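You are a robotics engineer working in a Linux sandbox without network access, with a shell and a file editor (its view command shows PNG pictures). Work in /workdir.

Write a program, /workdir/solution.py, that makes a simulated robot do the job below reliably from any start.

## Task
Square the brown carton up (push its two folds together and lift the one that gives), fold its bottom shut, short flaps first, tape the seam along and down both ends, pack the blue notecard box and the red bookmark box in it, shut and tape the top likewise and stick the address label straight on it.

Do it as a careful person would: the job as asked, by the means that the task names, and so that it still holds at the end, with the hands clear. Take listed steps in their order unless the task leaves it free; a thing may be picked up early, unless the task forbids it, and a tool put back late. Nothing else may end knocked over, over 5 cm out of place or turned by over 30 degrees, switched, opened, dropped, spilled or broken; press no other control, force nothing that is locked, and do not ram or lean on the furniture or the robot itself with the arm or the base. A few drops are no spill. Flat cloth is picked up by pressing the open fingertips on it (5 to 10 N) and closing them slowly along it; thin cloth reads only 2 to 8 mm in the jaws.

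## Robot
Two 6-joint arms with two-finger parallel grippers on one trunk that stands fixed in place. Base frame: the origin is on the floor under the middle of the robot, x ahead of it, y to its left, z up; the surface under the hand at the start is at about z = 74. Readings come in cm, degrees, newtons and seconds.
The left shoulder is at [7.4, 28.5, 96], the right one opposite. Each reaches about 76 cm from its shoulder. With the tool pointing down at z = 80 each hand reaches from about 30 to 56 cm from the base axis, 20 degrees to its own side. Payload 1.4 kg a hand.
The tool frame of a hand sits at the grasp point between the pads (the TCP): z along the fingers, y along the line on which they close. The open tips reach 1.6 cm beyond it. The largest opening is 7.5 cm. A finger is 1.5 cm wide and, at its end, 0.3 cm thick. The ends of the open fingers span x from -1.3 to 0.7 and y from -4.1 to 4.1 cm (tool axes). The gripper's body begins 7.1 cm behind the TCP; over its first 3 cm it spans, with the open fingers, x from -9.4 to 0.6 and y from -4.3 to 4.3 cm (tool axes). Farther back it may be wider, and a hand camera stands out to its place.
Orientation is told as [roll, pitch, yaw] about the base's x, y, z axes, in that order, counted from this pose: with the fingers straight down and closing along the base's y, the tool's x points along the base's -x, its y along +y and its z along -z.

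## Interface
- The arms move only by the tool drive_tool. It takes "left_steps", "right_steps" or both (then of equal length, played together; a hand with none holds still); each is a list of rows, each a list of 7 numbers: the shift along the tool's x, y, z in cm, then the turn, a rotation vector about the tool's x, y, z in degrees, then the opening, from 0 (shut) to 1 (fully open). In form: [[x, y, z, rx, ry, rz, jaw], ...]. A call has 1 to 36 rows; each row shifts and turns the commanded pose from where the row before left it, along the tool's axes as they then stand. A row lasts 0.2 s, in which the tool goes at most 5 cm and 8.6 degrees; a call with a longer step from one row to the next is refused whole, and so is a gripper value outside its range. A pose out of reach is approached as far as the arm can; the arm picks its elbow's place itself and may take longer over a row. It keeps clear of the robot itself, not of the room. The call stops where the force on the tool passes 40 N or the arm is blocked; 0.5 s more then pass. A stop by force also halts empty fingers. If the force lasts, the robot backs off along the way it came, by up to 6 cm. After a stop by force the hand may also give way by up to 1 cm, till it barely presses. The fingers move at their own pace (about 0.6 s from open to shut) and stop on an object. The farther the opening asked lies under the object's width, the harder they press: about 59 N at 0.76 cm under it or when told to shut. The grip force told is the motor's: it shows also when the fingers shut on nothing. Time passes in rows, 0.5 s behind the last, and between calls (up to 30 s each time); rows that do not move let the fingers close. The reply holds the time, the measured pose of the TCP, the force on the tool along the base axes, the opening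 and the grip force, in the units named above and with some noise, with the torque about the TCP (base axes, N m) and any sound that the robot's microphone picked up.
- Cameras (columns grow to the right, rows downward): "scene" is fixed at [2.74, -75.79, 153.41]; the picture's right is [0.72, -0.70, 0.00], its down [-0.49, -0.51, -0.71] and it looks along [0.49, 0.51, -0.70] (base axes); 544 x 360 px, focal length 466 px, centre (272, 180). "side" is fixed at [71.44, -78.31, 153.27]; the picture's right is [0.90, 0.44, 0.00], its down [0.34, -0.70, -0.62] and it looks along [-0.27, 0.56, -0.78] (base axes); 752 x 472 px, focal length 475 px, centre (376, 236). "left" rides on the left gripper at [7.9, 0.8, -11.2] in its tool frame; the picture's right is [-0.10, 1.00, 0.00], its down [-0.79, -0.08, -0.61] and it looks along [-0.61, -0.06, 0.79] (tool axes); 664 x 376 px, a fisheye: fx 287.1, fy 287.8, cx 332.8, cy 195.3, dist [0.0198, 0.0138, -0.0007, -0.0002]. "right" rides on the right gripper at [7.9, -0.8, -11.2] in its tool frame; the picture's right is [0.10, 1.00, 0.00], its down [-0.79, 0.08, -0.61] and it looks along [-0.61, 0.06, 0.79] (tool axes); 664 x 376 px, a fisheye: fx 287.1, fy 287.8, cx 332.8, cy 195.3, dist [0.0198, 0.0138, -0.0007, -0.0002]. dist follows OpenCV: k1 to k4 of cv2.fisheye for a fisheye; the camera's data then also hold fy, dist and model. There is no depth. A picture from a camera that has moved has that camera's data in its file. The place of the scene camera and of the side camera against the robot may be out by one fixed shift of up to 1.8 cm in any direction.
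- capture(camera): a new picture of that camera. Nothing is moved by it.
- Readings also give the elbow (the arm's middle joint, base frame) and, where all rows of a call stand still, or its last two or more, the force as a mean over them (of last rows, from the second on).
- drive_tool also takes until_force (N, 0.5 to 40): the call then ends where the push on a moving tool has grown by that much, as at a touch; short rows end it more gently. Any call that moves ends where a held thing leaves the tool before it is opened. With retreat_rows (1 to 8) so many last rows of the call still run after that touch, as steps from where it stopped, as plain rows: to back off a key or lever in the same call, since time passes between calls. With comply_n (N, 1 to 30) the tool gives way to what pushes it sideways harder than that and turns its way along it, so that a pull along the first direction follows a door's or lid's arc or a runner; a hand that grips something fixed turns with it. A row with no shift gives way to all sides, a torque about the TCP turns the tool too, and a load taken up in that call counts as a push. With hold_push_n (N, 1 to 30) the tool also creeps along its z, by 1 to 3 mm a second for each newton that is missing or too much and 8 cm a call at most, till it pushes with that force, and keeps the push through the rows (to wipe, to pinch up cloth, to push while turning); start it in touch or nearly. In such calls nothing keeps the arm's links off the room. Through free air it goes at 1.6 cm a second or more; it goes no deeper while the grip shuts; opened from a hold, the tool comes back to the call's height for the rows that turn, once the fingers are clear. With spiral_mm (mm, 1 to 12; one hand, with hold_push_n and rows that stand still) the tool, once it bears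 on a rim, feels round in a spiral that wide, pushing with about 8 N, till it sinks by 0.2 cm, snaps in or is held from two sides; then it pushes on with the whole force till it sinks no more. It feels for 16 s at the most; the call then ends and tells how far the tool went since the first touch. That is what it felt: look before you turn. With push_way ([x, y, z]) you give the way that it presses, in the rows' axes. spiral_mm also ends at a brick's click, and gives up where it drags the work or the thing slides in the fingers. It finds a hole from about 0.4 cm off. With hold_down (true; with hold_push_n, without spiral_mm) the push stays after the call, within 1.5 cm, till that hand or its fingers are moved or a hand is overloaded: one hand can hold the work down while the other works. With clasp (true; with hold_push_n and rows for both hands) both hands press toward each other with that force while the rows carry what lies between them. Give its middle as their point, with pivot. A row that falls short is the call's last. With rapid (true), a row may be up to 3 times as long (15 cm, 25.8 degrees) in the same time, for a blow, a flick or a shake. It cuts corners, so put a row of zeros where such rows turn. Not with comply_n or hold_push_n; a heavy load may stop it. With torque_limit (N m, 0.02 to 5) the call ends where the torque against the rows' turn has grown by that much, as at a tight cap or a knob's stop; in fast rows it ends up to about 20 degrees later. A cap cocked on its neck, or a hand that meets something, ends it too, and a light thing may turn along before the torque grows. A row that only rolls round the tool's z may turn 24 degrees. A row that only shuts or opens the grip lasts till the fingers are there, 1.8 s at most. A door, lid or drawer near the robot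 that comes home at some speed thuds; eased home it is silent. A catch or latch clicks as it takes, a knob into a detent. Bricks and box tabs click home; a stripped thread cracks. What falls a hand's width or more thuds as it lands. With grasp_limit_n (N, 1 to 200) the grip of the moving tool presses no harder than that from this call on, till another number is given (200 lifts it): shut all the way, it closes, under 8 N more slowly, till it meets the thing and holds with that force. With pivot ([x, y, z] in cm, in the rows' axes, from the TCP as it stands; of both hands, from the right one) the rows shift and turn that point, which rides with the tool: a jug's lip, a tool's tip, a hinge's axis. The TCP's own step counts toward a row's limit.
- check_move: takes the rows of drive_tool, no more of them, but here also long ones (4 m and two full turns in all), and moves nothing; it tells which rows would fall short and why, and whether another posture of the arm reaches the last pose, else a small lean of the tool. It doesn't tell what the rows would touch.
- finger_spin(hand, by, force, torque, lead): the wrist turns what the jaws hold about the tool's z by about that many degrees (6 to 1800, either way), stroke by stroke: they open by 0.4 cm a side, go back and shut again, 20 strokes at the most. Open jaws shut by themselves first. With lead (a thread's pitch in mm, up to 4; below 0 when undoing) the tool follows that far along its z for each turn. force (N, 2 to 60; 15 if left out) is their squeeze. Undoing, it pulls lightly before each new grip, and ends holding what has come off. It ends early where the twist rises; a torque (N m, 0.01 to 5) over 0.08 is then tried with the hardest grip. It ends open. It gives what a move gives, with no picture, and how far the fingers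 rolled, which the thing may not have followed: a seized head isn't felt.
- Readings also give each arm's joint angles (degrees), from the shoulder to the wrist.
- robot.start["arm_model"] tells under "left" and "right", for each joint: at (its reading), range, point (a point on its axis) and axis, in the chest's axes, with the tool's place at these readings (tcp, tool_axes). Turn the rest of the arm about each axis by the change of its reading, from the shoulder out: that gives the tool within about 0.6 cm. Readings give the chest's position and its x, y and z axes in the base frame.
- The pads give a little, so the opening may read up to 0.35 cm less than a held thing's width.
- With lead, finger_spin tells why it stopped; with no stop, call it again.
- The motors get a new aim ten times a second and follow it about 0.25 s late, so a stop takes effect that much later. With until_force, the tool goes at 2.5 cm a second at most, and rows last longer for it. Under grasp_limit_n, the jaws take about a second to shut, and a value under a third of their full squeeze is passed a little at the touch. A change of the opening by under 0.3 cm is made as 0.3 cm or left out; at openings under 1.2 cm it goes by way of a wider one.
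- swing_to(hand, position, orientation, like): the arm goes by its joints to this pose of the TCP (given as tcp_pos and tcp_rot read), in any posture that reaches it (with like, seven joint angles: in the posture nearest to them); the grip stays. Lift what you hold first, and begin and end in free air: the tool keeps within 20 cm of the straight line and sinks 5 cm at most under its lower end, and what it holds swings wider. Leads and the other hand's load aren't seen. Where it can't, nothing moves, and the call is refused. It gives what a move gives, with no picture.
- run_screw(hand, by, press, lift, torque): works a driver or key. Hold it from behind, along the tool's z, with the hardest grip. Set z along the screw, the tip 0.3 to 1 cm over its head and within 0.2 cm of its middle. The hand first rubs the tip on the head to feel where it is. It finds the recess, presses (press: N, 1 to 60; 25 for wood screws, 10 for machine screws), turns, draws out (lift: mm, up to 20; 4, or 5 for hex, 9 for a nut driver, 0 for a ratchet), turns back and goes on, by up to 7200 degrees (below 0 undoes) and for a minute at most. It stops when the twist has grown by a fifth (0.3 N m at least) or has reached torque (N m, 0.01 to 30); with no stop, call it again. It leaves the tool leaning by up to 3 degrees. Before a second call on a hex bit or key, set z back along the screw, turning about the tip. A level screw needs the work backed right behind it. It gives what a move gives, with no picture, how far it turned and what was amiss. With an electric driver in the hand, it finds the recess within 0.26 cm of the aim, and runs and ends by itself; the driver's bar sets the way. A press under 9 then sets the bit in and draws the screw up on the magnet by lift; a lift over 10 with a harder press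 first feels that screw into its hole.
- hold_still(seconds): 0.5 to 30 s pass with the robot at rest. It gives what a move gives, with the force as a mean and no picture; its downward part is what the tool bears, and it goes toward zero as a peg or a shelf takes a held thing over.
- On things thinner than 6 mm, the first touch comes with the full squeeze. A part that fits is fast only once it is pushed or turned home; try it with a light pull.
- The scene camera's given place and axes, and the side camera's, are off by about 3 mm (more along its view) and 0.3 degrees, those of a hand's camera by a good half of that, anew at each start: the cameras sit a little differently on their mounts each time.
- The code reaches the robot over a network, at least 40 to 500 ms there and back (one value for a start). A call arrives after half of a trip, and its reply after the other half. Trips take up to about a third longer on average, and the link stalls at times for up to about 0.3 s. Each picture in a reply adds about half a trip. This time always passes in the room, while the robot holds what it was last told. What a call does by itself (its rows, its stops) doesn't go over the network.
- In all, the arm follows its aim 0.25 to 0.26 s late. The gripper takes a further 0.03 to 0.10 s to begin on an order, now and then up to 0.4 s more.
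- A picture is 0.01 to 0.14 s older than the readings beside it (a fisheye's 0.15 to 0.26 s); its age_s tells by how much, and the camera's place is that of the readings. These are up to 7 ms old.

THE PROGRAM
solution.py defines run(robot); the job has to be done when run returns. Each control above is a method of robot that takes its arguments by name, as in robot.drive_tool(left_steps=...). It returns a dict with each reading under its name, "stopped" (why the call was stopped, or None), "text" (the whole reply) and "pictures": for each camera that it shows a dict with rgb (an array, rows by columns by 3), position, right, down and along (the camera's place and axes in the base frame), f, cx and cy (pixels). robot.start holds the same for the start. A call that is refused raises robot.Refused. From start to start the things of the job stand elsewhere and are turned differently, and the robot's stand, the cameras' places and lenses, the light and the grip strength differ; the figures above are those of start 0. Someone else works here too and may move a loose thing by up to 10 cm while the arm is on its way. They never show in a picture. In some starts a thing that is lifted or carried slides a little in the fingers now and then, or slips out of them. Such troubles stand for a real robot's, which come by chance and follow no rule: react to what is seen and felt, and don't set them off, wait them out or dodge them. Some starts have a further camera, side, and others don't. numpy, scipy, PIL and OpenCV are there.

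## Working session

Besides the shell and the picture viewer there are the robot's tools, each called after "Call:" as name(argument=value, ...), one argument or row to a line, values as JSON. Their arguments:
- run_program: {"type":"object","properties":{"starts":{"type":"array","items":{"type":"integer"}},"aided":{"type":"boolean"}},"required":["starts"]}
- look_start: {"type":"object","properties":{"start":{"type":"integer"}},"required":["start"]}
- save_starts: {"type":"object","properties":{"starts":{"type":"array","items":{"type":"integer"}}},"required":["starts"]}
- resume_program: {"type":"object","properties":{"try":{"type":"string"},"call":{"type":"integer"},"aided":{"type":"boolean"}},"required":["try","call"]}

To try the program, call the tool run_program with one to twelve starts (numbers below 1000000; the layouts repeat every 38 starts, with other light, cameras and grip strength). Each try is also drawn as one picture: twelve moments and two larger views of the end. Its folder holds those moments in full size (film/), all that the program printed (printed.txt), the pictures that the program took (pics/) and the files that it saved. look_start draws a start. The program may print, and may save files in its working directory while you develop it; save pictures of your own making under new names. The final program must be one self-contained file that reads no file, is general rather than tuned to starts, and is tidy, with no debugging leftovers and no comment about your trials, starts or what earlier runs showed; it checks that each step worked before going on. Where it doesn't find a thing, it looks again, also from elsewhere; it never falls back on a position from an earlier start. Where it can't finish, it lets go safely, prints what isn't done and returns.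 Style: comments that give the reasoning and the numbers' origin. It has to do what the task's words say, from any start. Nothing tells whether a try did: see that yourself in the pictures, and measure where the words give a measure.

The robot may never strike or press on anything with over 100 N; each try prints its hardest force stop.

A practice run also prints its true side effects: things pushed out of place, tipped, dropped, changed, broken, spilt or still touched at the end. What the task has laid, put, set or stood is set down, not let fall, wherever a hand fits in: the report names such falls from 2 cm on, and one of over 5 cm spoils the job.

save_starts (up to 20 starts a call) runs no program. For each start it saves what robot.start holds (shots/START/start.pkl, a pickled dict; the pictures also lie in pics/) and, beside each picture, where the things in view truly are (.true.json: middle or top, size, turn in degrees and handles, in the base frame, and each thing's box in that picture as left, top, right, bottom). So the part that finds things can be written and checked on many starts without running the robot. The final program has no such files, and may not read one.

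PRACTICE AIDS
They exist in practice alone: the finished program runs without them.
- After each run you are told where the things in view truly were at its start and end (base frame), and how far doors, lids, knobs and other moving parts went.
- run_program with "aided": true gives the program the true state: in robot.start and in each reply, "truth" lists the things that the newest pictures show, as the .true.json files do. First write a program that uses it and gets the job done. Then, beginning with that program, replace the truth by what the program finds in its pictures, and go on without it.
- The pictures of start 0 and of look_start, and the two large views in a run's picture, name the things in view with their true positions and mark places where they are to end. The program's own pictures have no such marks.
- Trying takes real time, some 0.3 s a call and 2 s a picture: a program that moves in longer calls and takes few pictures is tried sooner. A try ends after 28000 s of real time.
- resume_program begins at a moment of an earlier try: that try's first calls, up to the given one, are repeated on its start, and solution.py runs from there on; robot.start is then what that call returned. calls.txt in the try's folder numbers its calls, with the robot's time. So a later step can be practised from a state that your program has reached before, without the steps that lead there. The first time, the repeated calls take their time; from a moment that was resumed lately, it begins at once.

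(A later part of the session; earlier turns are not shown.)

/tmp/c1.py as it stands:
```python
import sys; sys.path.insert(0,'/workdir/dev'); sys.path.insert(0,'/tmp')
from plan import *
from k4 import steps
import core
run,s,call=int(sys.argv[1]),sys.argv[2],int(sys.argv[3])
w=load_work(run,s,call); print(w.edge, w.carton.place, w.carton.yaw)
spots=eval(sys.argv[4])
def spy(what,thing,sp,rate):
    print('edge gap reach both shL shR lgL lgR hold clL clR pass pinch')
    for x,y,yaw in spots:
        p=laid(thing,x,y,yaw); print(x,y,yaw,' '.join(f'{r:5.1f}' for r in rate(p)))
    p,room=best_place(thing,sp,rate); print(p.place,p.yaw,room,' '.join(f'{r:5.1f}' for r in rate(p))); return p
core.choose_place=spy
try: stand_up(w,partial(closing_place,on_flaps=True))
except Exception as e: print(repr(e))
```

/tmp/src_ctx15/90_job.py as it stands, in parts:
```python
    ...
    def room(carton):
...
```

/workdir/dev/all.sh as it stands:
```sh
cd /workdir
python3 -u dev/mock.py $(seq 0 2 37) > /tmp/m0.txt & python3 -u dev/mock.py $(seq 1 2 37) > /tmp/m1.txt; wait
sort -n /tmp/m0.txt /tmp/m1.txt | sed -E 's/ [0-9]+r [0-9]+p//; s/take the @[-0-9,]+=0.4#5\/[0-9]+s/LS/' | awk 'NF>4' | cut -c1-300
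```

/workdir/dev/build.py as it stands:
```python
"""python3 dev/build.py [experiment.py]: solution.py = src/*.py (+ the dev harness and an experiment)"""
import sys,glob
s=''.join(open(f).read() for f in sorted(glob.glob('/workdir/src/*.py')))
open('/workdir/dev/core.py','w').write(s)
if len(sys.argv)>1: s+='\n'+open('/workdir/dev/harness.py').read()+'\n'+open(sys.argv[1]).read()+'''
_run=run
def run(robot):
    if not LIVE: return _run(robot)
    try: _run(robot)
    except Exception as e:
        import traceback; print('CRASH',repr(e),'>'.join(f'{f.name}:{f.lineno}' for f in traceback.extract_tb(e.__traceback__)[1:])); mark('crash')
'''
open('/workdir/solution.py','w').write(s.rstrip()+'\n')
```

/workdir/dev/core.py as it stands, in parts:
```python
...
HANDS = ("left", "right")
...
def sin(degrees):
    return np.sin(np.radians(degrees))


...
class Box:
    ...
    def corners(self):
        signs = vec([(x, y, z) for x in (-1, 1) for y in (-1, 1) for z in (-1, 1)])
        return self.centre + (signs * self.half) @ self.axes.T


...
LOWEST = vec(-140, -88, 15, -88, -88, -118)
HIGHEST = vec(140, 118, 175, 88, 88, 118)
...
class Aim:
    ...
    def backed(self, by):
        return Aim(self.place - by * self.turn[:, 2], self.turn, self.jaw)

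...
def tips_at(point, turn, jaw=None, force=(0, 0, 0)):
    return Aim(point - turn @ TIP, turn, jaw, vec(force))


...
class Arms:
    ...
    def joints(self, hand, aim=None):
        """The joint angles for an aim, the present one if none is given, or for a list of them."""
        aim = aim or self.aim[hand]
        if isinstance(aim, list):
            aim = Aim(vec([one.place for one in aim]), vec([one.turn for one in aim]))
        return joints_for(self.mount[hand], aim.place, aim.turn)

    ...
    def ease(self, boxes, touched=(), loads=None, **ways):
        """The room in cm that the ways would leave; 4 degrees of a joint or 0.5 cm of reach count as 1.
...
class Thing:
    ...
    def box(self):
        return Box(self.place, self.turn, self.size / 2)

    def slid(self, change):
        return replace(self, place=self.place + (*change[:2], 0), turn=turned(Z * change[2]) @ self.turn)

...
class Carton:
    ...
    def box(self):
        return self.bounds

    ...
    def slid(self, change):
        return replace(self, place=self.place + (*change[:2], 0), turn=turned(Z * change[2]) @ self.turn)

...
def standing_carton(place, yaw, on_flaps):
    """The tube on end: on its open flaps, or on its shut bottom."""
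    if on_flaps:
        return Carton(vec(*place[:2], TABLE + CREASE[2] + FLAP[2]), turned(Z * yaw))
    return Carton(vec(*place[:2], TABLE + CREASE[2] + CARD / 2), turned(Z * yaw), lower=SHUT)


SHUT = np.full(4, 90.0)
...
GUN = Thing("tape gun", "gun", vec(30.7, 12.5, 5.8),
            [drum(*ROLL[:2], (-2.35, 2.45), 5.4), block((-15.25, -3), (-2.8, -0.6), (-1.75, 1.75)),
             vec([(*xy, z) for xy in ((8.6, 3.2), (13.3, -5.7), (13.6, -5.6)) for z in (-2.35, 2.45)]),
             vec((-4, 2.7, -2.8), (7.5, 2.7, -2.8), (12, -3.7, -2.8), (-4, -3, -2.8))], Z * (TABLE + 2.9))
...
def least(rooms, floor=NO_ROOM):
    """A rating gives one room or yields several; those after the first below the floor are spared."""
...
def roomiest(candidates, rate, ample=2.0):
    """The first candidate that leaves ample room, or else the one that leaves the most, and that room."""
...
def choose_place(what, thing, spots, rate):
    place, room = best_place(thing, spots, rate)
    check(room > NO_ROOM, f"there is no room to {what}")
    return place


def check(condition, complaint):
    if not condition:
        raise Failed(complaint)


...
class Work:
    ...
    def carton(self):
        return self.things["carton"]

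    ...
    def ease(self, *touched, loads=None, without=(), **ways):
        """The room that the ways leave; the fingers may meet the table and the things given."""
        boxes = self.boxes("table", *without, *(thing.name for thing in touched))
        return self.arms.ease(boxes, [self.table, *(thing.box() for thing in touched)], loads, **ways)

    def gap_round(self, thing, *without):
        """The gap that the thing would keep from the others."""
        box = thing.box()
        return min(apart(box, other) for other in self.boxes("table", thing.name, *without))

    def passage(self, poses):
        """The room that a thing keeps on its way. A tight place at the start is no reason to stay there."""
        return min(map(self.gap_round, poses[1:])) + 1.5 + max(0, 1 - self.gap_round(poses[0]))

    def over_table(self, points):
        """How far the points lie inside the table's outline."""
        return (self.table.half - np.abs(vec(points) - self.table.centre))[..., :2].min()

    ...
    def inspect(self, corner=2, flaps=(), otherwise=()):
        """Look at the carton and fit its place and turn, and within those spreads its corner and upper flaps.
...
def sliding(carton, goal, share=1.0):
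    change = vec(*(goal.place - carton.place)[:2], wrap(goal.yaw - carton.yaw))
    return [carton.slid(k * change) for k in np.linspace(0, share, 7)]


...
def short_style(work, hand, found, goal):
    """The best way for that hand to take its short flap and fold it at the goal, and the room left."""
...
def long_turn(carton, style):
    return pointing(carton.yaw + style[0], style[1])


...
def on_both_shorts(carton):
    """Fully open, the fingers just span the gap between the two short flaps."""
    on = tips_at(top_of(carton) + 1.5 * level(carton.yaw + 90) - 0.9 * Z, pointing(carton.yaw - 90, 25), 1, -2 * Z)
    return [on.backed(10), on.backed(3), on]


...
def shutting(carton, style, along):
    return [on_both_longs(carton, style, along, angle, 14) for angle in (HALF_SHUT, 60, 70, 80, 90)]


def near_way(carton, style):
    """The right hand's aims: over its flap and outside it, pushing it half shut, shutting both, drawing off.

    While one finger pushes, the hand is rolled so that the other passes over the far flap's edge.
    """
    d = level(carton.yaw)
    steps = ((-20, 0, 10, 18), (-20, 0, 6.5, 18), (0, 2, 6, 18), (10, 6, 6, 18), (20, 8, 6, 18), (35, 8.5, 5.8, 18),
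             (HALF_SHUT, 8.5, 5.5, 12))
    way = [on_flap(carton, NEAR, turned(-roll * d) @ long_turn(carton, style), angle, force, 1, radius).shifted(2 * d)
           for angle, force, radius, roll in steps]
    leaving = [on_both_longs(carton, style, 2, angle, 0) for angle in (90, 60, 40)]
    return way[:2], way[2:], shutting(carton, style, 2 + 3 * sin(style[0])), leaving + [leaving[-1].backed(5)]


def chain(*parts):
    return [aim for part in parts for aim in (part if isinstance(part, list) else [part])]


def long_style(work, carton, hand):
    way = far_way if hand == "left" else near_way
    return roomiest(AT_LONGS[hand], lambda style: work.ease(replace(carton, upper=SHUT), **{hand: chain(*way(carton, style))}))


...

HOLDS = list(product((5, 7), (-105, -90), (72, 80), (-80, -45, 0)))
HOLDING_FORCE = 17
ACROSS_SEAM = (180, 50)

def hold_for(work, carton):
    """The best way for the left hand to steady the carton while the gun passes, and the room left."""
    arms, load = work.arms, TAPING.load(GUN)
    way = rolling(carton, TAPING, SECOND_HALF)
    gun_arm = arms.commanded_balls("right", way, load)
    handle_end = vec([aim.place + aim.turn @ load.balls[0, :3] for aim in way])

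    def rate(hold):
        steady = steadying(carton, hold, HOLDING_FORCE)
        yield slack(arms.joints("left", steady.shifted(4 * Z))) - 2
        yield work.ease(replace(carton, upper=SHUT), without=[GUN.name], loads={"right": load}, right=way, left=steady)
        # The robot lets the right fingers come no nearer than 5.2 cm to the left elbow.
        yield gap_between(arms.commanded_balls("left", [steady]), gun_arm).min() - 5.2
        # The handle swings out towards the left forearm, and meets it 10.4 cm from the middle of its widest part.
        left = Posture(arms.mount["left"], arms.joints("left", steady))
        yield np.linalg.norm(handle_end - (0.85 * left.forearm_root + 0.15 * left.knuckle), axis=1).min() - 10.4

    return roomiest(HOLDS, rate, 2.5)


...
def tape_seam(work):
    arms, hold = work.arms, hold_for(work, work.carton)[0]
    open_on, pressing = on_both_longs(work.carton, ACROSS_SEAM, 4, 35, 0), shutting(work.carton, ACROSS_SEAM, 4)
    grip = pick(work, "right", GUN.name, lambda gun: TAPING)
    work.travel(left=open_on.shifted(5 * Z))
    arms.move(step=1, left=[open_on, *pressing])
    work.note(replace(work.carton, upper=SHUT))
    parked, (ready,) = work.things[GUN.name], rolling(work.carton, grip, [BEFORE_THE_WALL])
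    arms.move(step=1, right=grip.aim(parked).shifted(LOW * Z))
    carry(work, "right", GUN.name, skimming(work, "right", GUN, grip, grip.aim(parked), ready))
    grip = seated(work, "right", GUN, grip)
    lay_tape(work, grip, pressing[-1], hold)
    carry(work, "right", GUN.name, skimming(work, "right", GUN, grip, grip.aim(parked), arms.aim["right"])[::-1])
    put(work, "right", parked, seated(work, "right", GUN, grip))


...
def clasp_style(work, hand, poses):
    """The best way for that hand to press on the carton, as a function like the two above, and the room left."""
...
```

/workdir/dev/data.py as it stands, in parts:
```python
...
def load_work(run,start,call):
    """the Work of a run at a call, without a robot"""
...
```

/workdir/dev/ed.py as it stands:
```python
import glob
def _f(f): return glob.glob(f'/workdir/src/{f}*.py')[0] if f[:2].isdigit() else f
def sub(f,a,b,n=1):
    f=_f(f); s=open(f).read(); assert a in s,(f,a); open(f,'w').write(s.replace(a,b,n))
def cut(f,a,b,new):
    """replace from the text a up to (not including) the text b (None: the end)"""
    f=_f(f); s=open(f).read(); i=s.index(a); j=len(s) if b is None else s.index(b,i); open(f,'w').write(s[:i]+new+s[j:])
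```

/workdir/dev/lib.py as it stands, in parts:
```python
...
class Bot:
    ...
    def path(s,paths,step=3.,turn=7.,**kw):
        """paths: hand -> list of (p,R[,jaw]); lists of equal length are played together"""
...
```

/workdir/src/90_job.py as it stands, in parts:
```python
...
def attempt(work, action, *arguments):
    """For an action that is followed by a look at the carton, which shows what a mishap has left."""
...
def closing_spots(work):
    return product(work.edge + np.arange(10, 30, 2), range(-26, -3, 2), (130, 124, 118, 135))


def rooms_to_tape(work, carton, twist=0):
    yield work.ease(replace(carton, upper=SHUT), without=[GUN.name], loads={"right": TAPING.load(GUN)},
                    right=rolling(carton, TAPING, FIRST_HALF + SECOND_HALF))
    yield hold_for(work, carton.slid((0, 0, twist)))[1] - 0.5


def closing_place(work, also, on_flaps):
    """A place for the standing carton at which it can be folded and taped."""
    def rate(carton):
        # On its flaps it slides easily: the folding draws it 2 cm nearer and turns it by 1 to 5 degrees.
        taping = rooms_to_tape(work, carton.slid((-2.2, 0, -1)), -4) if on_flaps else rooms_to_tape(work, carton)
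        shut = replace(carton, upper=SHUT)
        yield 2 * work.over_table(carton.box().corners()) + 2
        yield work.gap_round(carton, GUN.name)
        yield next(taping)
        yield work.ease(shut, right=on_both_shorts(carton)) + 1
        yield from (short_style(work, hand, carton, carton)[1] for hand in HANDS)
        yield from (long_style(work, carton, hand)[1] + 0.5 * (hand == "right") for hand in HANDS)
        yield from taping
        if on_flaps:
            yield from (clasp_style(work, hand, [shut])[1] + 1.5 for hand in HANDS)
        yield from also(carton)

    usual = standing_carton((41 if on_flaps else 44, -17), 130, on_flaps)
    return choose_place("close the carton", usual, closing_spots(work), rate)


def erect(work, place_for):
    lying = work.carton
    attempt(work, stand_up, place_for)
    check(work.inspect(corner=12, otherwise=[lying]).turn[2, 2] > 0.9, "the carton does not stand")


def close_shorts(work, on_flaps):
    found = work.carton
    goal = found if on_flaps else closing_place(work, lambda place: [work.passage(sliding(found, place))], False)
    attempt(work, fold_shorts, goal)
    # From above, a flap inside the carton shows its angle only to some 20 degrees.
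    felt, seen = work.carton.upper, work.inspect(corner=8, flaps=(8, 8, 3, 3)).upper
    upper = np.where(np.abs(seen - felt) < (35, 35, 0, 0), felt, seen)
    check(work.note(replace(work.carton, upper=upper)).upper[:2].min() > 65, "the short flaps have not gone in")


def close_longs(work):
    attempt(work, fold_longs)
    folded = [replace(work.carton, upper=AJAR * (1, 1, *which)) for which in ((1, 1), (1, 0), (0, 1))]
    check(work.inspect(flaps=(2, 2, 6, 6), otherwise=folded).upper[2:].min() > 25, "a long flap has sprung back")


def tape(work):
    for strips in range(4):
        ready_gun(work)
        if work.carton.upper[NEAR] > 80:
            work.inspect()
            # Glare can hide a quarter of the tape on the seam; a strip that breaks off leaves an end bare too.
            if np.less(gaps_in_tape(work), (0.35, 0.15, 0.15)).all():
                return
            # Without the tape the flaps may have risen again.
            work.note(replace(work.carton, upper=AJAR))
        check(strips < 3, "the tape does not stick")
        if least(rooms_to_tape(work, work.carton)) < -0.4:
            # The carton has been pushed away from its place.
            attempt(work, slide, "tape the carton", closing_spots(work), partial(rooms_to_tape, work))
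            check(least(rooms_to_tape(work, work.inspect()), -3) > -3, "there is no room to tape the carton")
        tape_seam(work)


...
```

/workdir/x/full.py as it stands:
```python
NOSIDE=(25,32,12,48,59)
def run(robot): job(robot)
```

```bash
cd /workdir && cat > /tmp/c2.py <<'E'
import sys; sys.path.insert(0,'/workdir/dev'); sys.path.insert(0,'/tmp')
from plan import *
def show(w,c,styles):
    print(c.place[:2].round(1),round(c.yaw))
    for st in styles:
        way=chain(*near_way(c,st)); q=w.arms.joints('right',way); s=np.minimum(q-LOWEST,HIGHEST-q)
        print('  ',st,' '.join(f'{a.min():3.0f}{"abcdef"[a.argmin()]}' for a in s))
S=[(-20,25),(-28,25),(-28,35),(-28,45),(-35,25),(-35,35),(-35,45)]
w=load_work(102,'12',120); show(w,standing_carton((46,-16),128,True),S)
w=load_work(102,'0',228); show(w,w.carton,S); show(w,standing_carton((38,-22),128,True),S)
E
python3 /tmp/c2.py
```

```text
[ 46. -16.] 128
   (-20, 25)  10d  18d  19d  19d  20d  22d  16d  -0d   2d   4d   6d   8d  10d   3d  -0d -16d
   (-28, 25)  14d  22d  23d  24d  25d  26d  21d   5d   7d   9d  11d  13d  15d   9d   5d  -9d
   (-28, 35)  10d  18d  20d  21d  22d  25d  20d   5d   7d   9d  11d  13d  15d   9d   6d  -8d
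   (-28, 45)   2d   9f  13f  15f  17f  19f  16d   3d   5d   7d   9d  11d  14d   8d   5d -10d
   (-35, 25)  18d  26d  28d  28d  29d  31d  25d   9d  11d  13d  15d  17d  19d  13d  10d  -3d
   (-35, 35)  16d  25d  27d  28d  29d  31d  27d  12d  13d  15d  17d  19d  22d  16d  13d  -0d
   (-35, 45)  10d  19f  23d  25d  27d  30f  26d  13d  15d  17d  19d  21d  24d  18d  15d   1d
[ 35.4 -24.6] 130
   (-20, 25) -15f -12f  -7f  -5f  -3f  -0f   4f   5d   7d   9d   9f   9f  11f   8d   5d  -8d
   (-28, 25)  -8f  -5f   0f   3f   5f   8f  12f   9d  11d  12d  15d  17d  18d  12d   9d  -4d
   (-28, 35) -21f -18f -12f  -9f  -7f  -4f   2f   5d   7d   8d  10f  10f  12f   8d   5d  -8d
   (-28, 45) -35f -32f -26f -23f -21f -18f  -9f  -1d   0f   0f   0f   0f   3f   3f  -0d -14d
   (-35, 25)  -2d   2f   7f  10f  12f  15f  19f  12d  14d  16d  18d  20d  21d  15d  12d  -0d
   (-35, 35) -15f -12f  -5f  -2f   0f   4f  10f   9d  11d  13d  15d  17f  19d  13d  10d  -3d
   (-35, 45) -30f -26f -20f -17f -14f -10f  -2f   5d   7d   8f   8f   8f  11f   9d   6d  -8d
[ 38. -22.] 128
   (-20, 25)  -2f   0f   4f   6f   7f   9f  12f   7d   9d  11d  13d  15d  16d  10d   6d  -6d
   (-28, 25)   4d   8f  12f  14f  15f  17f  20f  11d  13d  14d  16d  19d  20d  14d  11d  -2d
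   (-28, 35)  -7f  -4f   1f   3f   5f   8f  12f   8d  10d  12d  14d  16d  18d  12d   9d  -4d
   (-28, 45) -22f -19f -13f -10f  -8f  -4f   2f   4d   6d   8d  10d  10f  12f   8d   5d  -9d
   (-35, 25)   7d  15f  19f  21d  23f  25f  24d  14d  16d  18d  20d  22d  24d  18d  14d   2d
   (-35, 35)  -0f   3f   9f  11f  13f  16f  20f  13d  15d  17d  19d  21d  24d  18d  14d   1d
   (-35, 45) -15f -12f  -5f  -2f   1f   5f  11f  11d  13d  15d  17d  19f  22f  16d  13d  -2d
```

```bash
cd /workdir && PYTHONPATH=dev python3 - <<'E'
from ed import *
sub('65','''    return way[:2], way[2:], shutting(carton, style, 2 + 3 * sin(style[0])), leaving + [leaving[-1].backed(5)]''',
'''    # Higher up, the wrist needs more slant.
    leaving.append(tips_at(leaving[-1].tip + 5 * Z, long_turn(carton, (style[0] - 20, 35))))
    return way[:2], way[2:], shutting(carton, style, 2 + 3 * sin(style[0])), leaving''')
E
python3 dev/build.py x/full.py;  python3 /tmp/c1.py 102 12 120 'product((45,46,47),(-20,-17,-14),(124,130))'; python3 /tmp/c1.py 102 0 165 'product((36,38,41),(-22,-19),(124,130))'
```

```text
34.00000000000004 [47.86 -7.82 81.18] 92.21932938167194
edge gap reach both shL shR lgL lgR hold clL clR pass pinch
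45 -20 124  -0.2  17.8   4.6   7.7   0.6   4.0   7.3   2.3   1.2   5.2   7.2   7.7   3.2
45 -20 130  -1.0  17.4   0.7   7.2  -5.3   3.1   7.3   1.4   1.7   4.5   6.1   7.9   4.9
45 -17 124  -0.2  17.7   5.2   7.9   3.3   4.2   7.3   2.9   0.4   5.2   5.7   7.6   6.6
45 -17 130  -1.0  17.3   4.4   7.5   2.5   3.4   7.3   1.8   1.5   4.5   7.5   7.9   7.9
45 -14 124  -0.2  16.1   5.8   8.0   4.2   4.2   7.3   3.6  -0.8   5.2   7.0   7.6   9.8
45 -14 130  -1.0  17.1   5.1   7.7   4.2   3.6   7.3   2.1   1.4   4.5   4.5   7.8  10.9
46 -20 124   1.8  17.0   4.7   7.6  -5.3   3.6   7.3   2.0   1.0   3.6   6.8   7.5  10.5
46 -20 130   1.0  16.6  -5.3   7.1  -5.3   2.6   7.3   1.0   1.7   5.2   6.2   7.8   3.9
46 -17 124   1.8  16.9   5.3   7.8   2.3   3.9   7.3   2.6   0.1   3.6   5.6   7.5   5.2
46 -17 130   1.0  16.5   2.9   7.4   2.7   2.9   7.3   1.3   1.5   5.2   7.3   7.7   6.9
46 -14 124   1.8  15.3   5.9   7.9   4.2   4.0   7.3   3.2  -1.2   3.6   6.9   7.4   8.4
46 -14 130   1.0  16.3   5.2   7.6   4.1   3.0   7.3   1.6   1.1   5.2   4.2   7.6   9.8
47 -20 124   3.8  16.2   4.4   7.5  -5.3   3.1   7.3   1.5   0.8   3.9   6.4   7.4   9.0
47 -20 130   3.0  15.8  -5.3   7.0  -5.3   2.9   7.3   0.5   1.5   3.9   6.3   7.6   2.7
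47 -17 124   3.8  16.0   5.4   7.7   3.2   3.4   7.3   2.1  -0.1   3.9   5.4   7.3   3.7
47 -17 130   3.0  15.6   1.4   7.3   1.7   2.3   7.3   0.8   1.4   3.9   7.0   7.6   5.8
47 -14 124   3.8  14.6   6.0   7.8   4.2   3.5   7.3   2.7  -1.4   3.9   6.6   7.2   6.8
47 -14 130   3.0  15.5   4.4   7.4   4.0   2.4   7.3   1.1   0.9   3.9   3.9   7.5   8.7
[ 46.  -18.   86.2] 126.99999999999999 1.2500564501003826   1.4  16.7   4.7   7.5   2.0   3.3   7.3   1.7   1.3   3.5   6.7   7.6   5.3
AttributeError("'Fake' object has no attribute 'drive_tool'")
23.666666666666686 [ 38.67 -24.    81.22] 90.0
edge gap reach both shL shR lgL lgR hold clL clR pass pinch
36 -22 124   2.5  10.1   2.2   7.1   3.9   4.2   7.3   2.0   2.0   6.7   6.5   1.5   5.2
36 -22 130   1.6  10.5   0.3   6.7   3.3   4.2   5.0   0.7   1.0   5.3   5.6   1.3   5.2
36 -19 124   2.5   8.5   2.2   7.5   3.9   4.2   7.3   2.6   1.9   6.7   5.0   1.1   5.2
36 -19 130   1.6   8.5   0.3   7.2   3.8   4.2   5.0   2.0   1.0   5.3   7.6   0.8   5.2
38 -22 124   6.5   8.5   3.5   7.3   2.2   4.2   7.3   2.4   1.8   6.9   6.6   1.6   5.2
38 -22 130   5.6   8.9   2.6   6.9   1.8   4.2   6.7   0.9   2.1   5.9   5.6   1.4   5.2
38 -19 124   6.5   6.8   3.9   7.7   3.9   4.2   7.3   2.9   1.6   6.9   5.0   1.1   5.2
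38 -19 130   5.6   7.0   2.5   7.3   2.2   4.2   6.7   2.3   2.1   6.2   7.7   0.9   5.2
41 -22 124  12.5   6.0   3.8   7.5   0.5   4.2   7.3   2.8   1.5   7.4   6.8   0.8   5.2
41 -22 130  11.6   6.6   3.2   7.1  -5.3   4.2   7.3   1.3   2.1   6.4   5.5   1.3   5.2
41 -19 124  12.5   4.3   4.3   7.8   3.4   4.2   7.3   2.8   1.3   7.4   4.8   0.6   5.2
41 -19 130  11.6   4.7   3.8   7.4   3.6   4.2   7.3   2.6   2.1   6.8   7.8   0.9   5.2
[ 37.67 -22.    86.2 ] 124.0 1.5761467688090143   5.8   8.7   3.4   7.3   2.5   4.2   7.3   2.3   1.9   6.9   6.6   1.6   5.2
AttributeError("'Fake' object has no attribute 'drive_tool'")
```

```bash
cd /workdir && PYTHONPATH=dev python3 - <<'E'
from ed import *
cut('90','def closing_place(','def erect(','''def rooms_to_fold_longs(work, carton):
    yield work.ease(replace(carton, upper=SHUT), right=on_both_shorts(carton)) + 1
    yield from (long_style(work, carton, hand)[1] + 0.5 * (hand == "right") for hand in HANDS)


def rooms_to_close(work, carton, on_flaps):
    # On its flaps it slides easily: the folding draws it 2 cm nearer and turns it by 1 to 5 degrees.
    taping = rooms_to_tape(work, carton.slid((-2.2, 0, -1)), -4) if on_flaps else rooms_to_tape(work, carton)
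    yield 2 * work.over_table(carton.box().corners()) + 2
    yield work.gap_round(carton, GUN.name)
    yield next(taping)
    yield from (short_style(work, hand, carton, carton)[1] for hand in HANDS)
    yield from rooms_to_fold_longs(work, carton)
    yield from taping
    if on_flaps:
        yield from (clasp_style(work, hand, [replace(carton, upper=SHUT)])[1] + 1.5 for hand in HANDS)


def closing_place(work, also, on_flaps):
    """A place for the standing carton at which it can be folded and taped."""
    def rate(carton):
        yield from rooms_to_close(work, carton, on_flaps)
        yield from also(carton)

    usual = standing_carton((41 if on_flaps else 44, -17), 130, on_flaps)
    return choose_place("close the carton", usual, closing_spots(work), rate)


def keep_in_reach(work, what, rooms):
    """Slide the carton back if it has been pushed to where there is too little room to go on."""
    if least(rooms(work, work.carton)) < -0.4:
        attempt(work, slide, what, closing_spots(work), partial(rooms, work))
        check(least(rooms(work, work.inspect()), -3) > -3, f"there is no room to {what}")


''')
sub('90','''    found = work.carton
    goal = found if on_flaps else closing_place(work, lambda place: [work.passage(sliding(found, place))], False)
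''','''    found = goal = work.carton
    if found.upper.max() < 20 and least(rooms_to_close(work, replace(found, corner=90), on_flaps)) < 0.3:
        goal = closing_place(work, lambda place: [work.passage(sliding(found, place))], on_flaps)
''')
sub('90','''def close_longs(work):
''','''def close_longs(work):
    keep_in_reach(work, "fold the long flaps", rooms_to_fold_longs)
''')
cut('90','        if least(rooms_to_tape(work, work.carton)) < -0.4:','        tape_seam(work)','''        keep_in_reach(work, "tape the carton", rooms_to_tape)
''')
sub('70','''HOLDS = list(product((5, 7), (-105, -90), (72, 80), (-80, -45, 0)))
''','''# Ways to hold the left hand there: its heading, tilt and roll.
HOLDS = list(product((-105, -90), (72, 80), (-80, -45, 0)))
''')
sub('70','def hold_for(work, carton):','def hold_for(work, carton, alongs=(5, 7)):')
sub('70','return roomiest(HOLDS, rate, 2.5)','return roomiest(((along, *hold) for along in alongs for hold in HOLDS), rate, 2.5)')
sub('70','''    arms, hold = work.arms, hold_for(work, work.carton)[0]
''','''    # Pressed down nearer its corner, the carton turns more easily, so that is only for want of room.
    arms, (hold, room) = work.arms, hold_for(work, work.carton, [5])
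    if room < 0.7:
        hold = hold_for(work, work.carton)[0]
''')
E
python3 dev/build.py x/full.py; sed -n '/^def close_shorts/,/^STEPS/p' src/90_job.py; (bash dev/all.sh > /tmp/all.txt 2>&1 &)
```

```text
def close_shorts(work, on_flaps):
    found = goal = work.carton
    if found.upper.max() < 20 and least(rooms_to_close(work, replace(found, corner=90), on_flaps)) < 0.3:
        goal = closing_place(work, lambda place: [work.passage(sliding(found, place))], on_flaps)
    attempt(work, fold_shorts, goal)
    # From above, a flap inside the carton shows its angle only to some 20 degrees.
    felt, seen = work.carton.upper, work.inspect(corner=8, flaps=(8, 8, 3, 3)).upper
    upper = np.where(np.abs(seen - felt) < (35, 35, 0, 0), felt, seen)
    check(work.note(replace(work.carton, upper=upper)).upper[:2].min() > 65, "the short flaps have not gone in")


def close_longs(work):
    keep_in_reach(work, "fold the long flaps", rooms_to_fold_longs)
    attempt(work, fold_longs)
    folded = [replace(work.carton, upper=AJAR * (1, 1, *which)) for which in ((1, 1), (1, 0), (0, 1))]
    check(work.inspect(flaps=(2, 2, 6, 6), otherwise=folded).upper[2:].min() > 25, "a long flap has sprung back")


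def tape(work):
    for strips in range(4):
        ready_gun(work)
        if work.carton.upper[NEAR] > 80:
            work.inspect()
            # Glare can hide a quarter of the tape on the seam; a strip that breaks off leaves an end bare too.
            if np.less(gaps_in_tape(work), (0.35, 0.15, 0.15)).all():
                return
            # Without the tape the flaps may have risen again.
            work.note(replace(work.carton, upper=AJAR))
        check(strips < 3, "the tape does not stick")
        keep_in_reach(work, "tape the carton", rooms_to_tape)
        tape_seam(work)


STEPS = (("finding the things", survey),
```

```bash
cd /workdir && cat src/50_carry.py src/77_pack.py; ./lg 102:59 | cut -c1-200 | head -8
```

```text
# ---------------------------------------------------------------- picking and placing

@dataclass
class Grip:
    """The TCP's pose in a thing's own frame, with the jaws' opening before and width after."""
    place: np.ndarray
    turn: np.ndarray
    opening: float
    width: float

    def aim(self, thing, jaw=0, force=(0, 0, 0), contact=(0, 0, 0)):
        return Aim(thing.place + thing.turn @ self.place, thing.turn @ self.turn, jaw, vec(force),
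                   (vec(contact) - self.place) @ self.turn)

    def held(self, thing, tool):
        turn = tool.turn @ self.turn.T
        return replace(thing, place=tool.place - turn @ self.place, turn=turn)

    def showing(self, thing, tool):
        """The same grip, with the thing where it is seen to be."""
        return replace(self, place=(tool.place - thing.place) @ thing.turn, turn=thing.turn.T @ tool.turn)

    def load(self, thing):
        if thing.name == GUN.name:
            weight, centre, balls = GUN_WEIGHT, vec(3.25, 0, 0), GUN_BALLS
        else:
            x, y, radius = thing.size / 2 - (1, 1, 0)
            weight, centre, balls = 0.6, np.zeros(3), vec(list(product((-x, x), (-y, 0, y), [0], [radius])))
        return Load(weight, (centre - self.place) @ self.turn,
                    np.c_[(balls[:, :3] - self.place) @ self.turn, balls[:, 3]])


def handle_grip(camera_side, tilt, back=6, lean=0):
    """Across the gun's handle, the fingers tilting towards the roll and leaning about the handle."""
    turn = turned(X * lean) @ axes(vec(sin(tilt), 0, -cos(tilt)), camera_side * X)
    return Grip(vec(-back, -1.7, -0.2), turn, *((0.8, 3.5) if abs(lean) == 90 else (0.7, 2.2)))


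TAPING = handle_grip(1, 15)
# Upright and close to the roll is best; the other grips are for a gun that lies far off or has fallen.
FETCHING = [handle_grip(side, tilt, back, lean) for lean, back, tilt, side
            in product((0, 90, -90, 180, 20, -20, 35, -35), (6, 10), (20, -15, 45, -45), (-1, 1))]
# Across the roll's faces, from wherever neither handle nor roller is in the hand's way.
FETCHING += [Grip(ROLL + 4.4 * level(whence), axes(-level(whence), level(whence + side)), 1, 5.1)
             for whence, side in product((0, 30, 60, 90, 120, 150, 255, 285), (90, -90))]
GUN_WEIGHT = 4.3
GUN_BALLS = vec([(x, -1.7, 0, 1.8) for x in (-13.7, -10.7, -7.7, -4.7)]
                + [(3.75 + 3 * cos(a), 0.85 + 3 * sin(a), z, 2.4) for a in range(0, 360, 60) for z in (-0.8, 0.8)]
                + [(13.3, -4.1, -1, 2.2), (13.3, -4.1, 1, 2.2), (10.3, -3.6, 0, 2.5), (-1.7, -2.6, 0, 2.5)])


def box_grips(thing, tilts=(0, 15, 30, 45)):
    """From above across the width, the fingertips 1.6 cm down its sides."""
    width, _, height = thing.size
    return [Grip(Z * height / 2, pointing(towards, tilt), (width + 1.9) / OPENING, width)
            for tilt in tilts for towards in (90, -90)]


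def ease_of_grip(work, hand, thing, grip):
    aim = grip.aim(thing, grip.opening)
    balls, way = hand_balls(grip.opening), {hand: [aim, aim.lifted(9)]}
    if (aim.place[2] + balls[:, :3] @ aim.turn[2] - balls[:, 3]).min() < TABLE - 0.6:
        return -9
    # Fingers may pass close by a neighbour; 1.5 cm more keeps that from ruling the choice.
    room = work.ease(thing, **way) + 1.5
    # That does not go for the carton's standing flaps, on which the hand would land.
    low = [other for other in {**work.things, thing.name: thing}.values() if other is not work.carton or other.corner < 20]
    return room if room < NO_ROOM else min(room, work.ease(*low, **way))


def pick(work, hand, name, plan):
    """Grip the thing as plan(thing) says. Returns the grip, with the thing not yet lifted."""
    arms = work.arms
    for _ in range(3):
        thing = work.things[name]
        grip = plan(thing)
        over = grip.aim(thing, grip.opening).lifted(9)
        # Held as for taping, the camera would be past the roll, which it has to see.
        work.travel(**{hand: over.shifted(5 * thing.turn[:, 0] * (grip is TAPING))})
        found = work.find(thing, work.picture(hand, *work.eyes.fixed))
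        if alike(found, thing, 2, 12):
            break
    else:
        raise Failed(f"the {name} does not stay where it was seen")
    if not alike(arms.aim[hand], over, 6, 5):
        # It took a look from all round to be sure of it.
        work.travel(**{hand: over})
    aim = grip.aim(found, grip.opening)
    for step, stage in ((2, aim.lifted(5)), (1.5, aim)):
        arms.move(step=step, **{hand: stage})
        check(arms.short_of(hand, stage) < 2, f"the {hand} hand has met something on its way to the {name}")
    # Someone may have moved the thing while the hand came down. The hand now hides most of it.
    there = work.fit(found, work.picture(hand, *work.eyes.fixed), spread=(0.5, 0.5, 2), share=0.03)
    check(there and np.linalg.norm(there.place - found.place) < 1.2, f"the {name} has been moved")
    # The small boxes are light card: 14 N carries them and leaves them whole.
    width = arms.grip(hand, 0, grasp_limit_n=200 if name == GUN.name else 14)
    check(abs(width - grip.width) < 0.7, f"the {hand} hand has missed the {name}")
    work.homes.setdefault(name, found)
    work.carried[hand], arms.load[hand] = (found, grip), grip.load(found)
    return grip


def seated(work, hand, thing, grip):
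    """The grip as the cameras now show it: a thing may have slid or turned between the pads."""
    arms = work.arms
    arms.load[hand] = replace(arms.load[hand], balls=Load().balls)
    views, tool = work.picture(*HANDS, *work.eyes.fixed), arms.measured(hand)

    def slid(change):
        return grip.held(thing, Aim(tool.place + tool.turn @ (change * (1, 0, 1)), tool.turn @ turned(change * Y)))

    # The arm hides most of it. By chance alone a slide gains up to 60 points in such pictures, a turn 150.
    sights = work.sights(grip.held(thing, tool), views)
    fits = [(grip.held(thing, tool), 0)]
    fits += [(best_fit(sights, slid, vec(0.5, turn, 0.5)), chance) for turn, chance in ((0, 60), (4, 150))]
    grip = grip.showing(max(fits, key=lambda fit: score(sights, fit[0]) - fit[1])[0], tool)
    arms.load[hand] = grip.load(thing)
    return grip


def put(work, hand, thing, grip, opening=None):
    """Lower the thing from above its place and let go."""
    arms = work.arms
    arms.move(step=1, **{hand: grip.aim(thing).shifted(-0.1 * Z)})
    check(abs(arms.width(hand) - grip.width) < 0.7, f"the {thing.name} is no longer in the {hand} hand")
    work.unload(hand)
    arms.move(**{hand: grip.aim(thing)})
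    arms.grip(hand, opening or grip.opening, grasp_limit_n=200)
    arms.move(step=1.5, **{hand: arms.aim[hand].lifted(9)})
    work.note(thing)


# How high things are carried: just over the boxes.
LOW = 4


def skimming(work, hand, thing, grip, first, last):
    """Aims that take the held thing from one aim to another with its lowest point just over the table."""
    ends = [grip.held(thing, aim).place for aim in (first, last)]
    balls, way = grip.load(thing).balls, []
    # Turning joint by joint keeps the wrist within its range.
    turns = Posture(work.arms.mount[hand], np.linspace(*(work.arms.joints(hand, aim) for aim in (first, last)), 16)).turn
    for place, turn in zip(np.linspace(*ends, 16), turns):
        place = place + turn @ grip.turn.T @ grip.place
        way.append(Aim(vec(*place[:2], TABLE + LOW - (balls[:, :3] @ turn[2] - balls[:, 3]).min()), turn, 0))
    return way + [way[-1].towards(last, k) for k in (0.5, 1)]


def carry(work, hand, name, way):
    """Go that way if it is free, and gently: what slips out then falls least far, and stays where it falls."""
    q = work.arms.joints(hand, way[1:])
    if slack(q).min() > 2 and work.arms.clearance(hand, q, work.boxes(name)).min() > 0.5:
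        work.arms.move(step=2.2, turn=5.5, **{hand: way})
    else:
        work.travel(name, **{hand: way[-1]})


def shift(work, hand, name, places, grips):
    """Take the thing to the first of the places that suits, and return that place."""
    def plan(thing):
        nonlocal goal
        usable = [(grip, room) for grip in grips if (room := ease_of_grip(work, hand, thing, grip)) > NO_ROOM]
        # Pads that close askew to a thing's faces may twist it, so such grips come last.
        pairs = sorted(product(places, usable), key=lambda c: np.abs(c[1][0].turn[:, 1]).max() < 0.99)
        goal, (grip, _) = choose(f"move the {name}", pairs,
                                 lambda c: min(c[1][1], ease_of_grip(work, hand, c[0], c[1][0])), ample=1.5)
        return grip

    goal = None
    grip = pick(work, hand, name, plan)
    thing = work.things[name]
    work.arms.move(step=1, **{hand: grip.aim(thing).shifted(LOW * Z)})
    carry(work, hand, name, skimming(work, hand, thing, grip, grip.aim(thing), grip.aim(goal).shifted(LOW * Z)))
    put(work, hand, goal, grip)
    return goal


def gun_places(work, yaws):
    """Free places for the gun to the right of the work."""
    places = (laid(GUN, work.edge + x, y, yaw) for yaw, y, x in product(yaws, range(-61, -42, 3), (15, 12, 18, 21)))
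    return [place for place in places if work.gap_round(place, "carton") > 2]


def tilted(gun, edge, angle):
    """The lying gun tilted onto that edge of it, which is given as a direction in its own frame."""
    turn = gun.turn @ turned(cross(Z, edge) * angle)
    return replace(gun, turn=turn, place=vec(*gun.place[:2], TABLE - (GUN_BALLS[:, :3] @ turn[2] - GUN_BALLS[:, 3]).min()))


def gun_stages(work):
    """Postures in which the gun can be let go of on its way, each with the one that it then rests in.

    To be turned over it is stood on its roll and roller in between. Held by its faces it cannot be
    laid quite flat, and settles by itself as the fingers leave.
    """
    flats = [place for yaw in range(0, 360, 30) for place in gun_places(work, [yaw])[2::8]]
    stable = flats + [tilted(flat, *how) for how in ((level(39.5), 90), (Y, 180)) for flat in flats]
    stable += [laid(work.things[GUN.name], *flat.place[:2], flat.yaw) for flat in flats]
    return [*zip(stable, stable),
            *((tilted(flat, edge, angle), flat) for angle, edge in product((25, 45), (Y, -Y)) for flat in flats)]


def next_places(work, goals, room):
    """Of the places that one grip can take the gun to, those from which the fewest more lead to a goal."""
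    def grips_at(gun):
        reached = slack(work.arms.joints("right", [grip.aim(gun) for grip in FETCHING])) > 0
        return {k for k in np.flatnonzero(reached) if ease_of_grip(work, "right", gun, FETCHING[k]) > room}

    now, places, stages = grips_at(work.things[GUN.name]), goals, None
    while now and places:
        arriving = set().union(*map(grips_at, places))
        if arriving & now:
            return places
        stages = [(stage, grips_at(resting)) for stage, resting in gun_stages(work)] if stages is None else stages
        places = [stage for stage, leaving in stages if leaving & arriving]
        stages = [(stage, leaving) for stage, leaving in stages if not leaving & arriving]
    return []


def bring_gun(work, goals):
    """Bring the gun from however it lies to one of the goals, in stages where one grip will not do."""
    for _ in range(6):
        if any(alike(work.things[GUN.name], goal, 2, 6) for goal in goals):
            return
        places = next_places(work, goals[:12], 0.7) or next_places(work, goals[:12], NO_ROOM)
        if shift(work, "right", GUN.name, places, FETCHING).turn[2, 2] < 0.99:
            work.look_for("right", GUN.name)
    raise Failed("the tape gun cannot be turned the right way")


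def ready_places(work):
    """The wrist can roll far enough to take the gun for taping only if it lies turned to the left."""
    places = sorted(gun_places(work, (30, 38, 46)), key=lambda place: place.place[1])
    return [place for place in places if ease_of_grip(work, "right", place, TAPING) > 2.5]


def ready_gun(work):
    bring_gun(work, ready_places(work))


def clear_gun(work):
    """Lay the gun ready now if that takes it out of the way."""
    if any(place.place[1] < work.things[GUN.name].place[1] for place in ready_places(work)):
        ready_gun(work)


def return_gun(work):
    bring_gun(work, [work.homes[GUN.name]])


def box_grip(work, thing, tilts=(0,)):
    return roomiest(box_grips(thing, tilts), partial(ease_of_grip, work, "left", thing))


def make_handy(work, name):
    """Move a box, where needed, to the left of the work and within reach of the upright left hand.

    One that the left hand can hardly take is first brought nearer by the right one.
    """
    def handiness(box):
        yield box.box().corners()[:, 1].min() - 9
        yield box_grip(packing, box)[1]

    def rate(place):
        yield work.over_table(place.box().corners()) + 0.5
        yield work.gap_round(place) - 1
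        yield from handiness(place) if hand == "left" else [box_grip(work, place, (0, 15, 30))[1]]
        yield roomiest(grips, partial(ease_of_grip, work, hand, place))[1] + 0.5

    # The box will be taken with the open carton standing beside it.
    packing = work if work.carton.lower.any() else work.supposing(standing_carton((38, -5), 95, False))
    rooms = [roomiest(box_grips(work.things[name]), partial(ease_of_grip, work, hand, work.things[name]))[1]
             for hand in HANDS]
    for hand in ("left",) if rooms[0] > min(1, rooms[1]) else ("right", "left"):
        thing = work.things[name]
        grips = [grip for grip in box_grips(thing) if ease_of_grip(work, hand, thing, grip) > 0]
        if (now := least(handiness(thing))) > 2:
            return
        spots = product(work.edge + np.arange(6, 26, 3), range(-8, 40, 3), thing.yaw + np.arange(-135, 181, 45))
        place, room = best_place(thing, spots, rate)
        if room > max(now + 0.8, 0):
            shift(work, hand, name, [place], grips)
    check(box_grip(work, work.things[name])[1] > NO_ROOM, f"there is no room to take the {name}")


def clear_goods(work):
    # The one farther left goes first, as it may be in the other's way.
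    for name in sorted((good.name for good in GOODS), key=lambda name: -work.things[name].place[1]):
        make_handy(work, name)


# ---------------------------------------------------------------- packing

def lowering(carton, thing):
    """The left hand's aims from above the flaps to the thing's place beside a long wall.

    From its body to its camera the hand is 19.8 cm long, with 20.6 between the short flaps. So the
    body goes in first, and moves up to its flap before the camera follows. High up, the fingers
    tilt away from the shoulder for reach; low down, they lean out to keep the body off the wall.
    """
    (d, n, _), (width, _, height) = carton.turn.T, thing.size
    side, away = n if thing.name == GOODS[0].name else -n, level(heading(carton.place - BELIEVED["left"].place))
    # The floor is two layers of card.
    place = vec(*carton.place[:2], TABLE + 2 * CARD + height + 0.4)
    return [Aim(place + up * Z + along * d + share * (5.8 - width / 2) * side,
                turned(cross(tilt * away + 8 * share * side, Z)) @ axes(-Z, d), 0)
            for up, along, share, tilt in ((21, 0, 0, 25), (12, 1, 0, 15), (7, 1.2, 0.3, 5), (4.5, 1.2, 0.5, 0),
                                           (2.8, -0.8, 1, 0), (0, -0.8, 1, 0))]


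def packing_place(work, also):
    """A place for the open carton at which it can be packed and its short flaps taken."""
    def rate(carton):
        # On its shut bottom it stands firmly even 3 cm over the table's edge.
        yield work.over_table(carton.box().corners()) + 4
        yield work.gap_round(carton)
        for good in GOODS:
            yield work.ease(without=["carton"], left=lowering(carton, good))
            yield box_grip(work.supposing(carton), work.things[good.name])[1] + 1
        yield from (short_style(work, hand, carton, carton)[1] + 1 for hand in HANDS)
        yield from also(carton)

    spots = product(work.edge + np.arange(5, 24, 2), range(-16, 10, 2), (100, 112, 88))
    return choose_place("pack the carton", standing_carton((38, -6), 100, False), spots, rate)


def lies_inside(work, good):
    """Whether a look from above shows the box's colour over half of its own area of the carton's floor."""
    carton = work.carton
    floor = np.stack(np.broadcast_arrays(*np.ix_(np.arange(-10, 10, 0.25), np.arange(-6.7, 6.7, 0.25)), -2), axis=-1)
    for hand in HANDS:
        for view in work.look_at(hand, carton.place, 32, tilts=(0, 10)):
            colours, free = view.sample(carton.place + floor @ carton.turn.T)
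            if (free * (colour_classes(colours, view)[good.material] > 0.8)).sum() / 16 > 0.25 * good.size[:2].prod():
                return True
    return False


def put_in(work, good):
    arms, name = work.arms, good.name
    if box_grip(work, work.things[name])[1] < 0.5:
        make_handy(work, name)
    grip = pick(work, "left", name, lambda thing: box_grip(work, thing)[0])
    thing, way = work.things[name], lowering(work.carton, good)
    arms.move(step=1, left=grip.aim(thing).shifted(5 * Z))
    work.travel(name, left=way[0])
    with suppress(Slipped):
        # The joints' friction, 2.5 N here, would else leave the box hanging.
        arms.move(step=1.2, left=[*way, replace(way[-1], force=-2.5 * Z)])
    height = arms.measured("left").place[2]
    stuck = height > way[-1].place[2] + 1.2 and abs(arms.width("left") - grip.width) < 0.7
    if not stuck:
        work.unload("left")
        work.note(laid(thing, *work.carton.place[:2], thing.yaw))
        arms.grip("left", (grip.width + 0.8) / OPENING, grasp_limit_n=200)
    arms.move(step=1.5, left=[replace(aim, jaw=None) for aim in way[:0:-1] if aim.place[2] > height - 1.3]
              + [replace(way[0], jaw=None)])
    check(not stuck, f"the {name} does not go down into the carton")


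def pack(work, good):
    # A box that has slipped from the fingers over the carton lies in it already.
    if work.carton.box().distance(work.things[good.name].place) > 2:
        put_in(work, good)
    if not lies_inside(work, good):
        work.look_for("left", good.name)
        raise Failed(f"the {good.name} is not in the carton")
    del work.things[good.name]
--- 102_start59
no side camera
offset [-0.4 0.3 0]
 =0@55 =1@71 =2@71
 #104 seen [45.8 -11.0 81.2] hd79 c78 [0 0 0 0] m0.99 | [45.3 -10.8 81.5] hd78 sh79
 =3@104
 #121 seen [43.7 -14.5 86.2] hd131 c105 [0 0 0 0] m0.98 | [43.6 -14.6 86.1] hd130 sh74 B:-0,0,0,-3 T:0,0,1,0
 =4@121
```

```bash
cd /workdir && sleep 575; cat /tmp/m0.txt /tmp/m1.txt | wc -l
```

```text
38
```

```bash
cd /workdir && sleep 420; cat /tmp/m0.txt /tmp/m1.txt | wc -l; cat /tmp/all.txt
```

```text
38
0 ok 400c 34s close the@42,-16,124=1.5#8/6s
3 ok 372c 37s close the@43,-22,124=1.9#8/16s
10 ok 364c 21s > #17 carry blue by travel -0.1 lb47-label@0:-0.1 lb47-red boo@6:1.4
12 ok 378c 69s close the@47,-16,130=1.3#8/17s tape the @46,-14,130=1.6#3/17s close the@47,-8,135=2.1#8/17s
16 ok 381c 34s close the@43,-22,124=1.9#8/13s
18 ok 366c 21s > #17 carry blue by travel 0.2 lb46-label f@9:0.2 lb46-label@7:0.7
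21 ok 381c 64s close the@47,-16,130=1.3#8/16s tape the @46,-14,130=1.6#3/16s close the@47,-8,135=2.1#8/16s
22 ok 373c 17s > #27 carry blue by travel -0.7 lb47-label@8:-0.7 lb47-label f@10:0.8
24 ok 393c 65s close the@47,-16,130=1.3#8/16s tape the @46,-14,130=1.6#3/16s close the@47,-15,130=2.0#8/17s
25 ok 389c 62s close the@47,-16,130=1.3#8/14s tape the @46,-14,130=1.6#3/15s close the@47,-20,124=1.5#8/14s > #27 carry blue by travel -0.2 lb44-label@5:-0.2 lb44-label f@7:-0.1
27 ok 384c 34s close the@44,-21,130=1.9#8/12s
28 ok 374c 28s > #17 carry blue by travel -0.1 lb47-label@5:-0.1 lb47-label f@7:0.6
29 ok 400c 38s drag the =0.9/0s square th=0.8/0s raise the@38,-22,97=0.6#2/1s close the@42,-20,127=1.5#8/9s
31 ok 390c 68s close the@47,-16,130=1.3#8/16s tape the @46,-14,130=1.6#3/16s close the@47,-8,135=2.1#8/16s
32 ok 384c 35s bring_fla@39,-18,100=1.4#5/3s bring_fla@39,-18,100=1.4#5/2s pack the @38,-4,91=1.4#0/0s close the@45,-20,127=1.3#8/5s
35 ok 364c 20s > #17 carry blue by travel -0.2 lb47-label@6:-0.2 lb46-red boo@7:1.4
```

```bash
cd /workdir && python3 dev/build.py && cp -r src /tmp/src_run103 && python3 -c "import ast;ast.parse(open('solution.py').read())" && python3 -m pyflakes solution.py 2>&1 | head; wc solution.py; tail -5 solution.py
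```

```text
python3.13: No module named pyflakes
  2881  18231 140047 solution.py
            break
    try:
        free_hands(work)
    except (Failed, robot.Refused) as failure:
        print(f"The hands are not clear: {failure}.")
```

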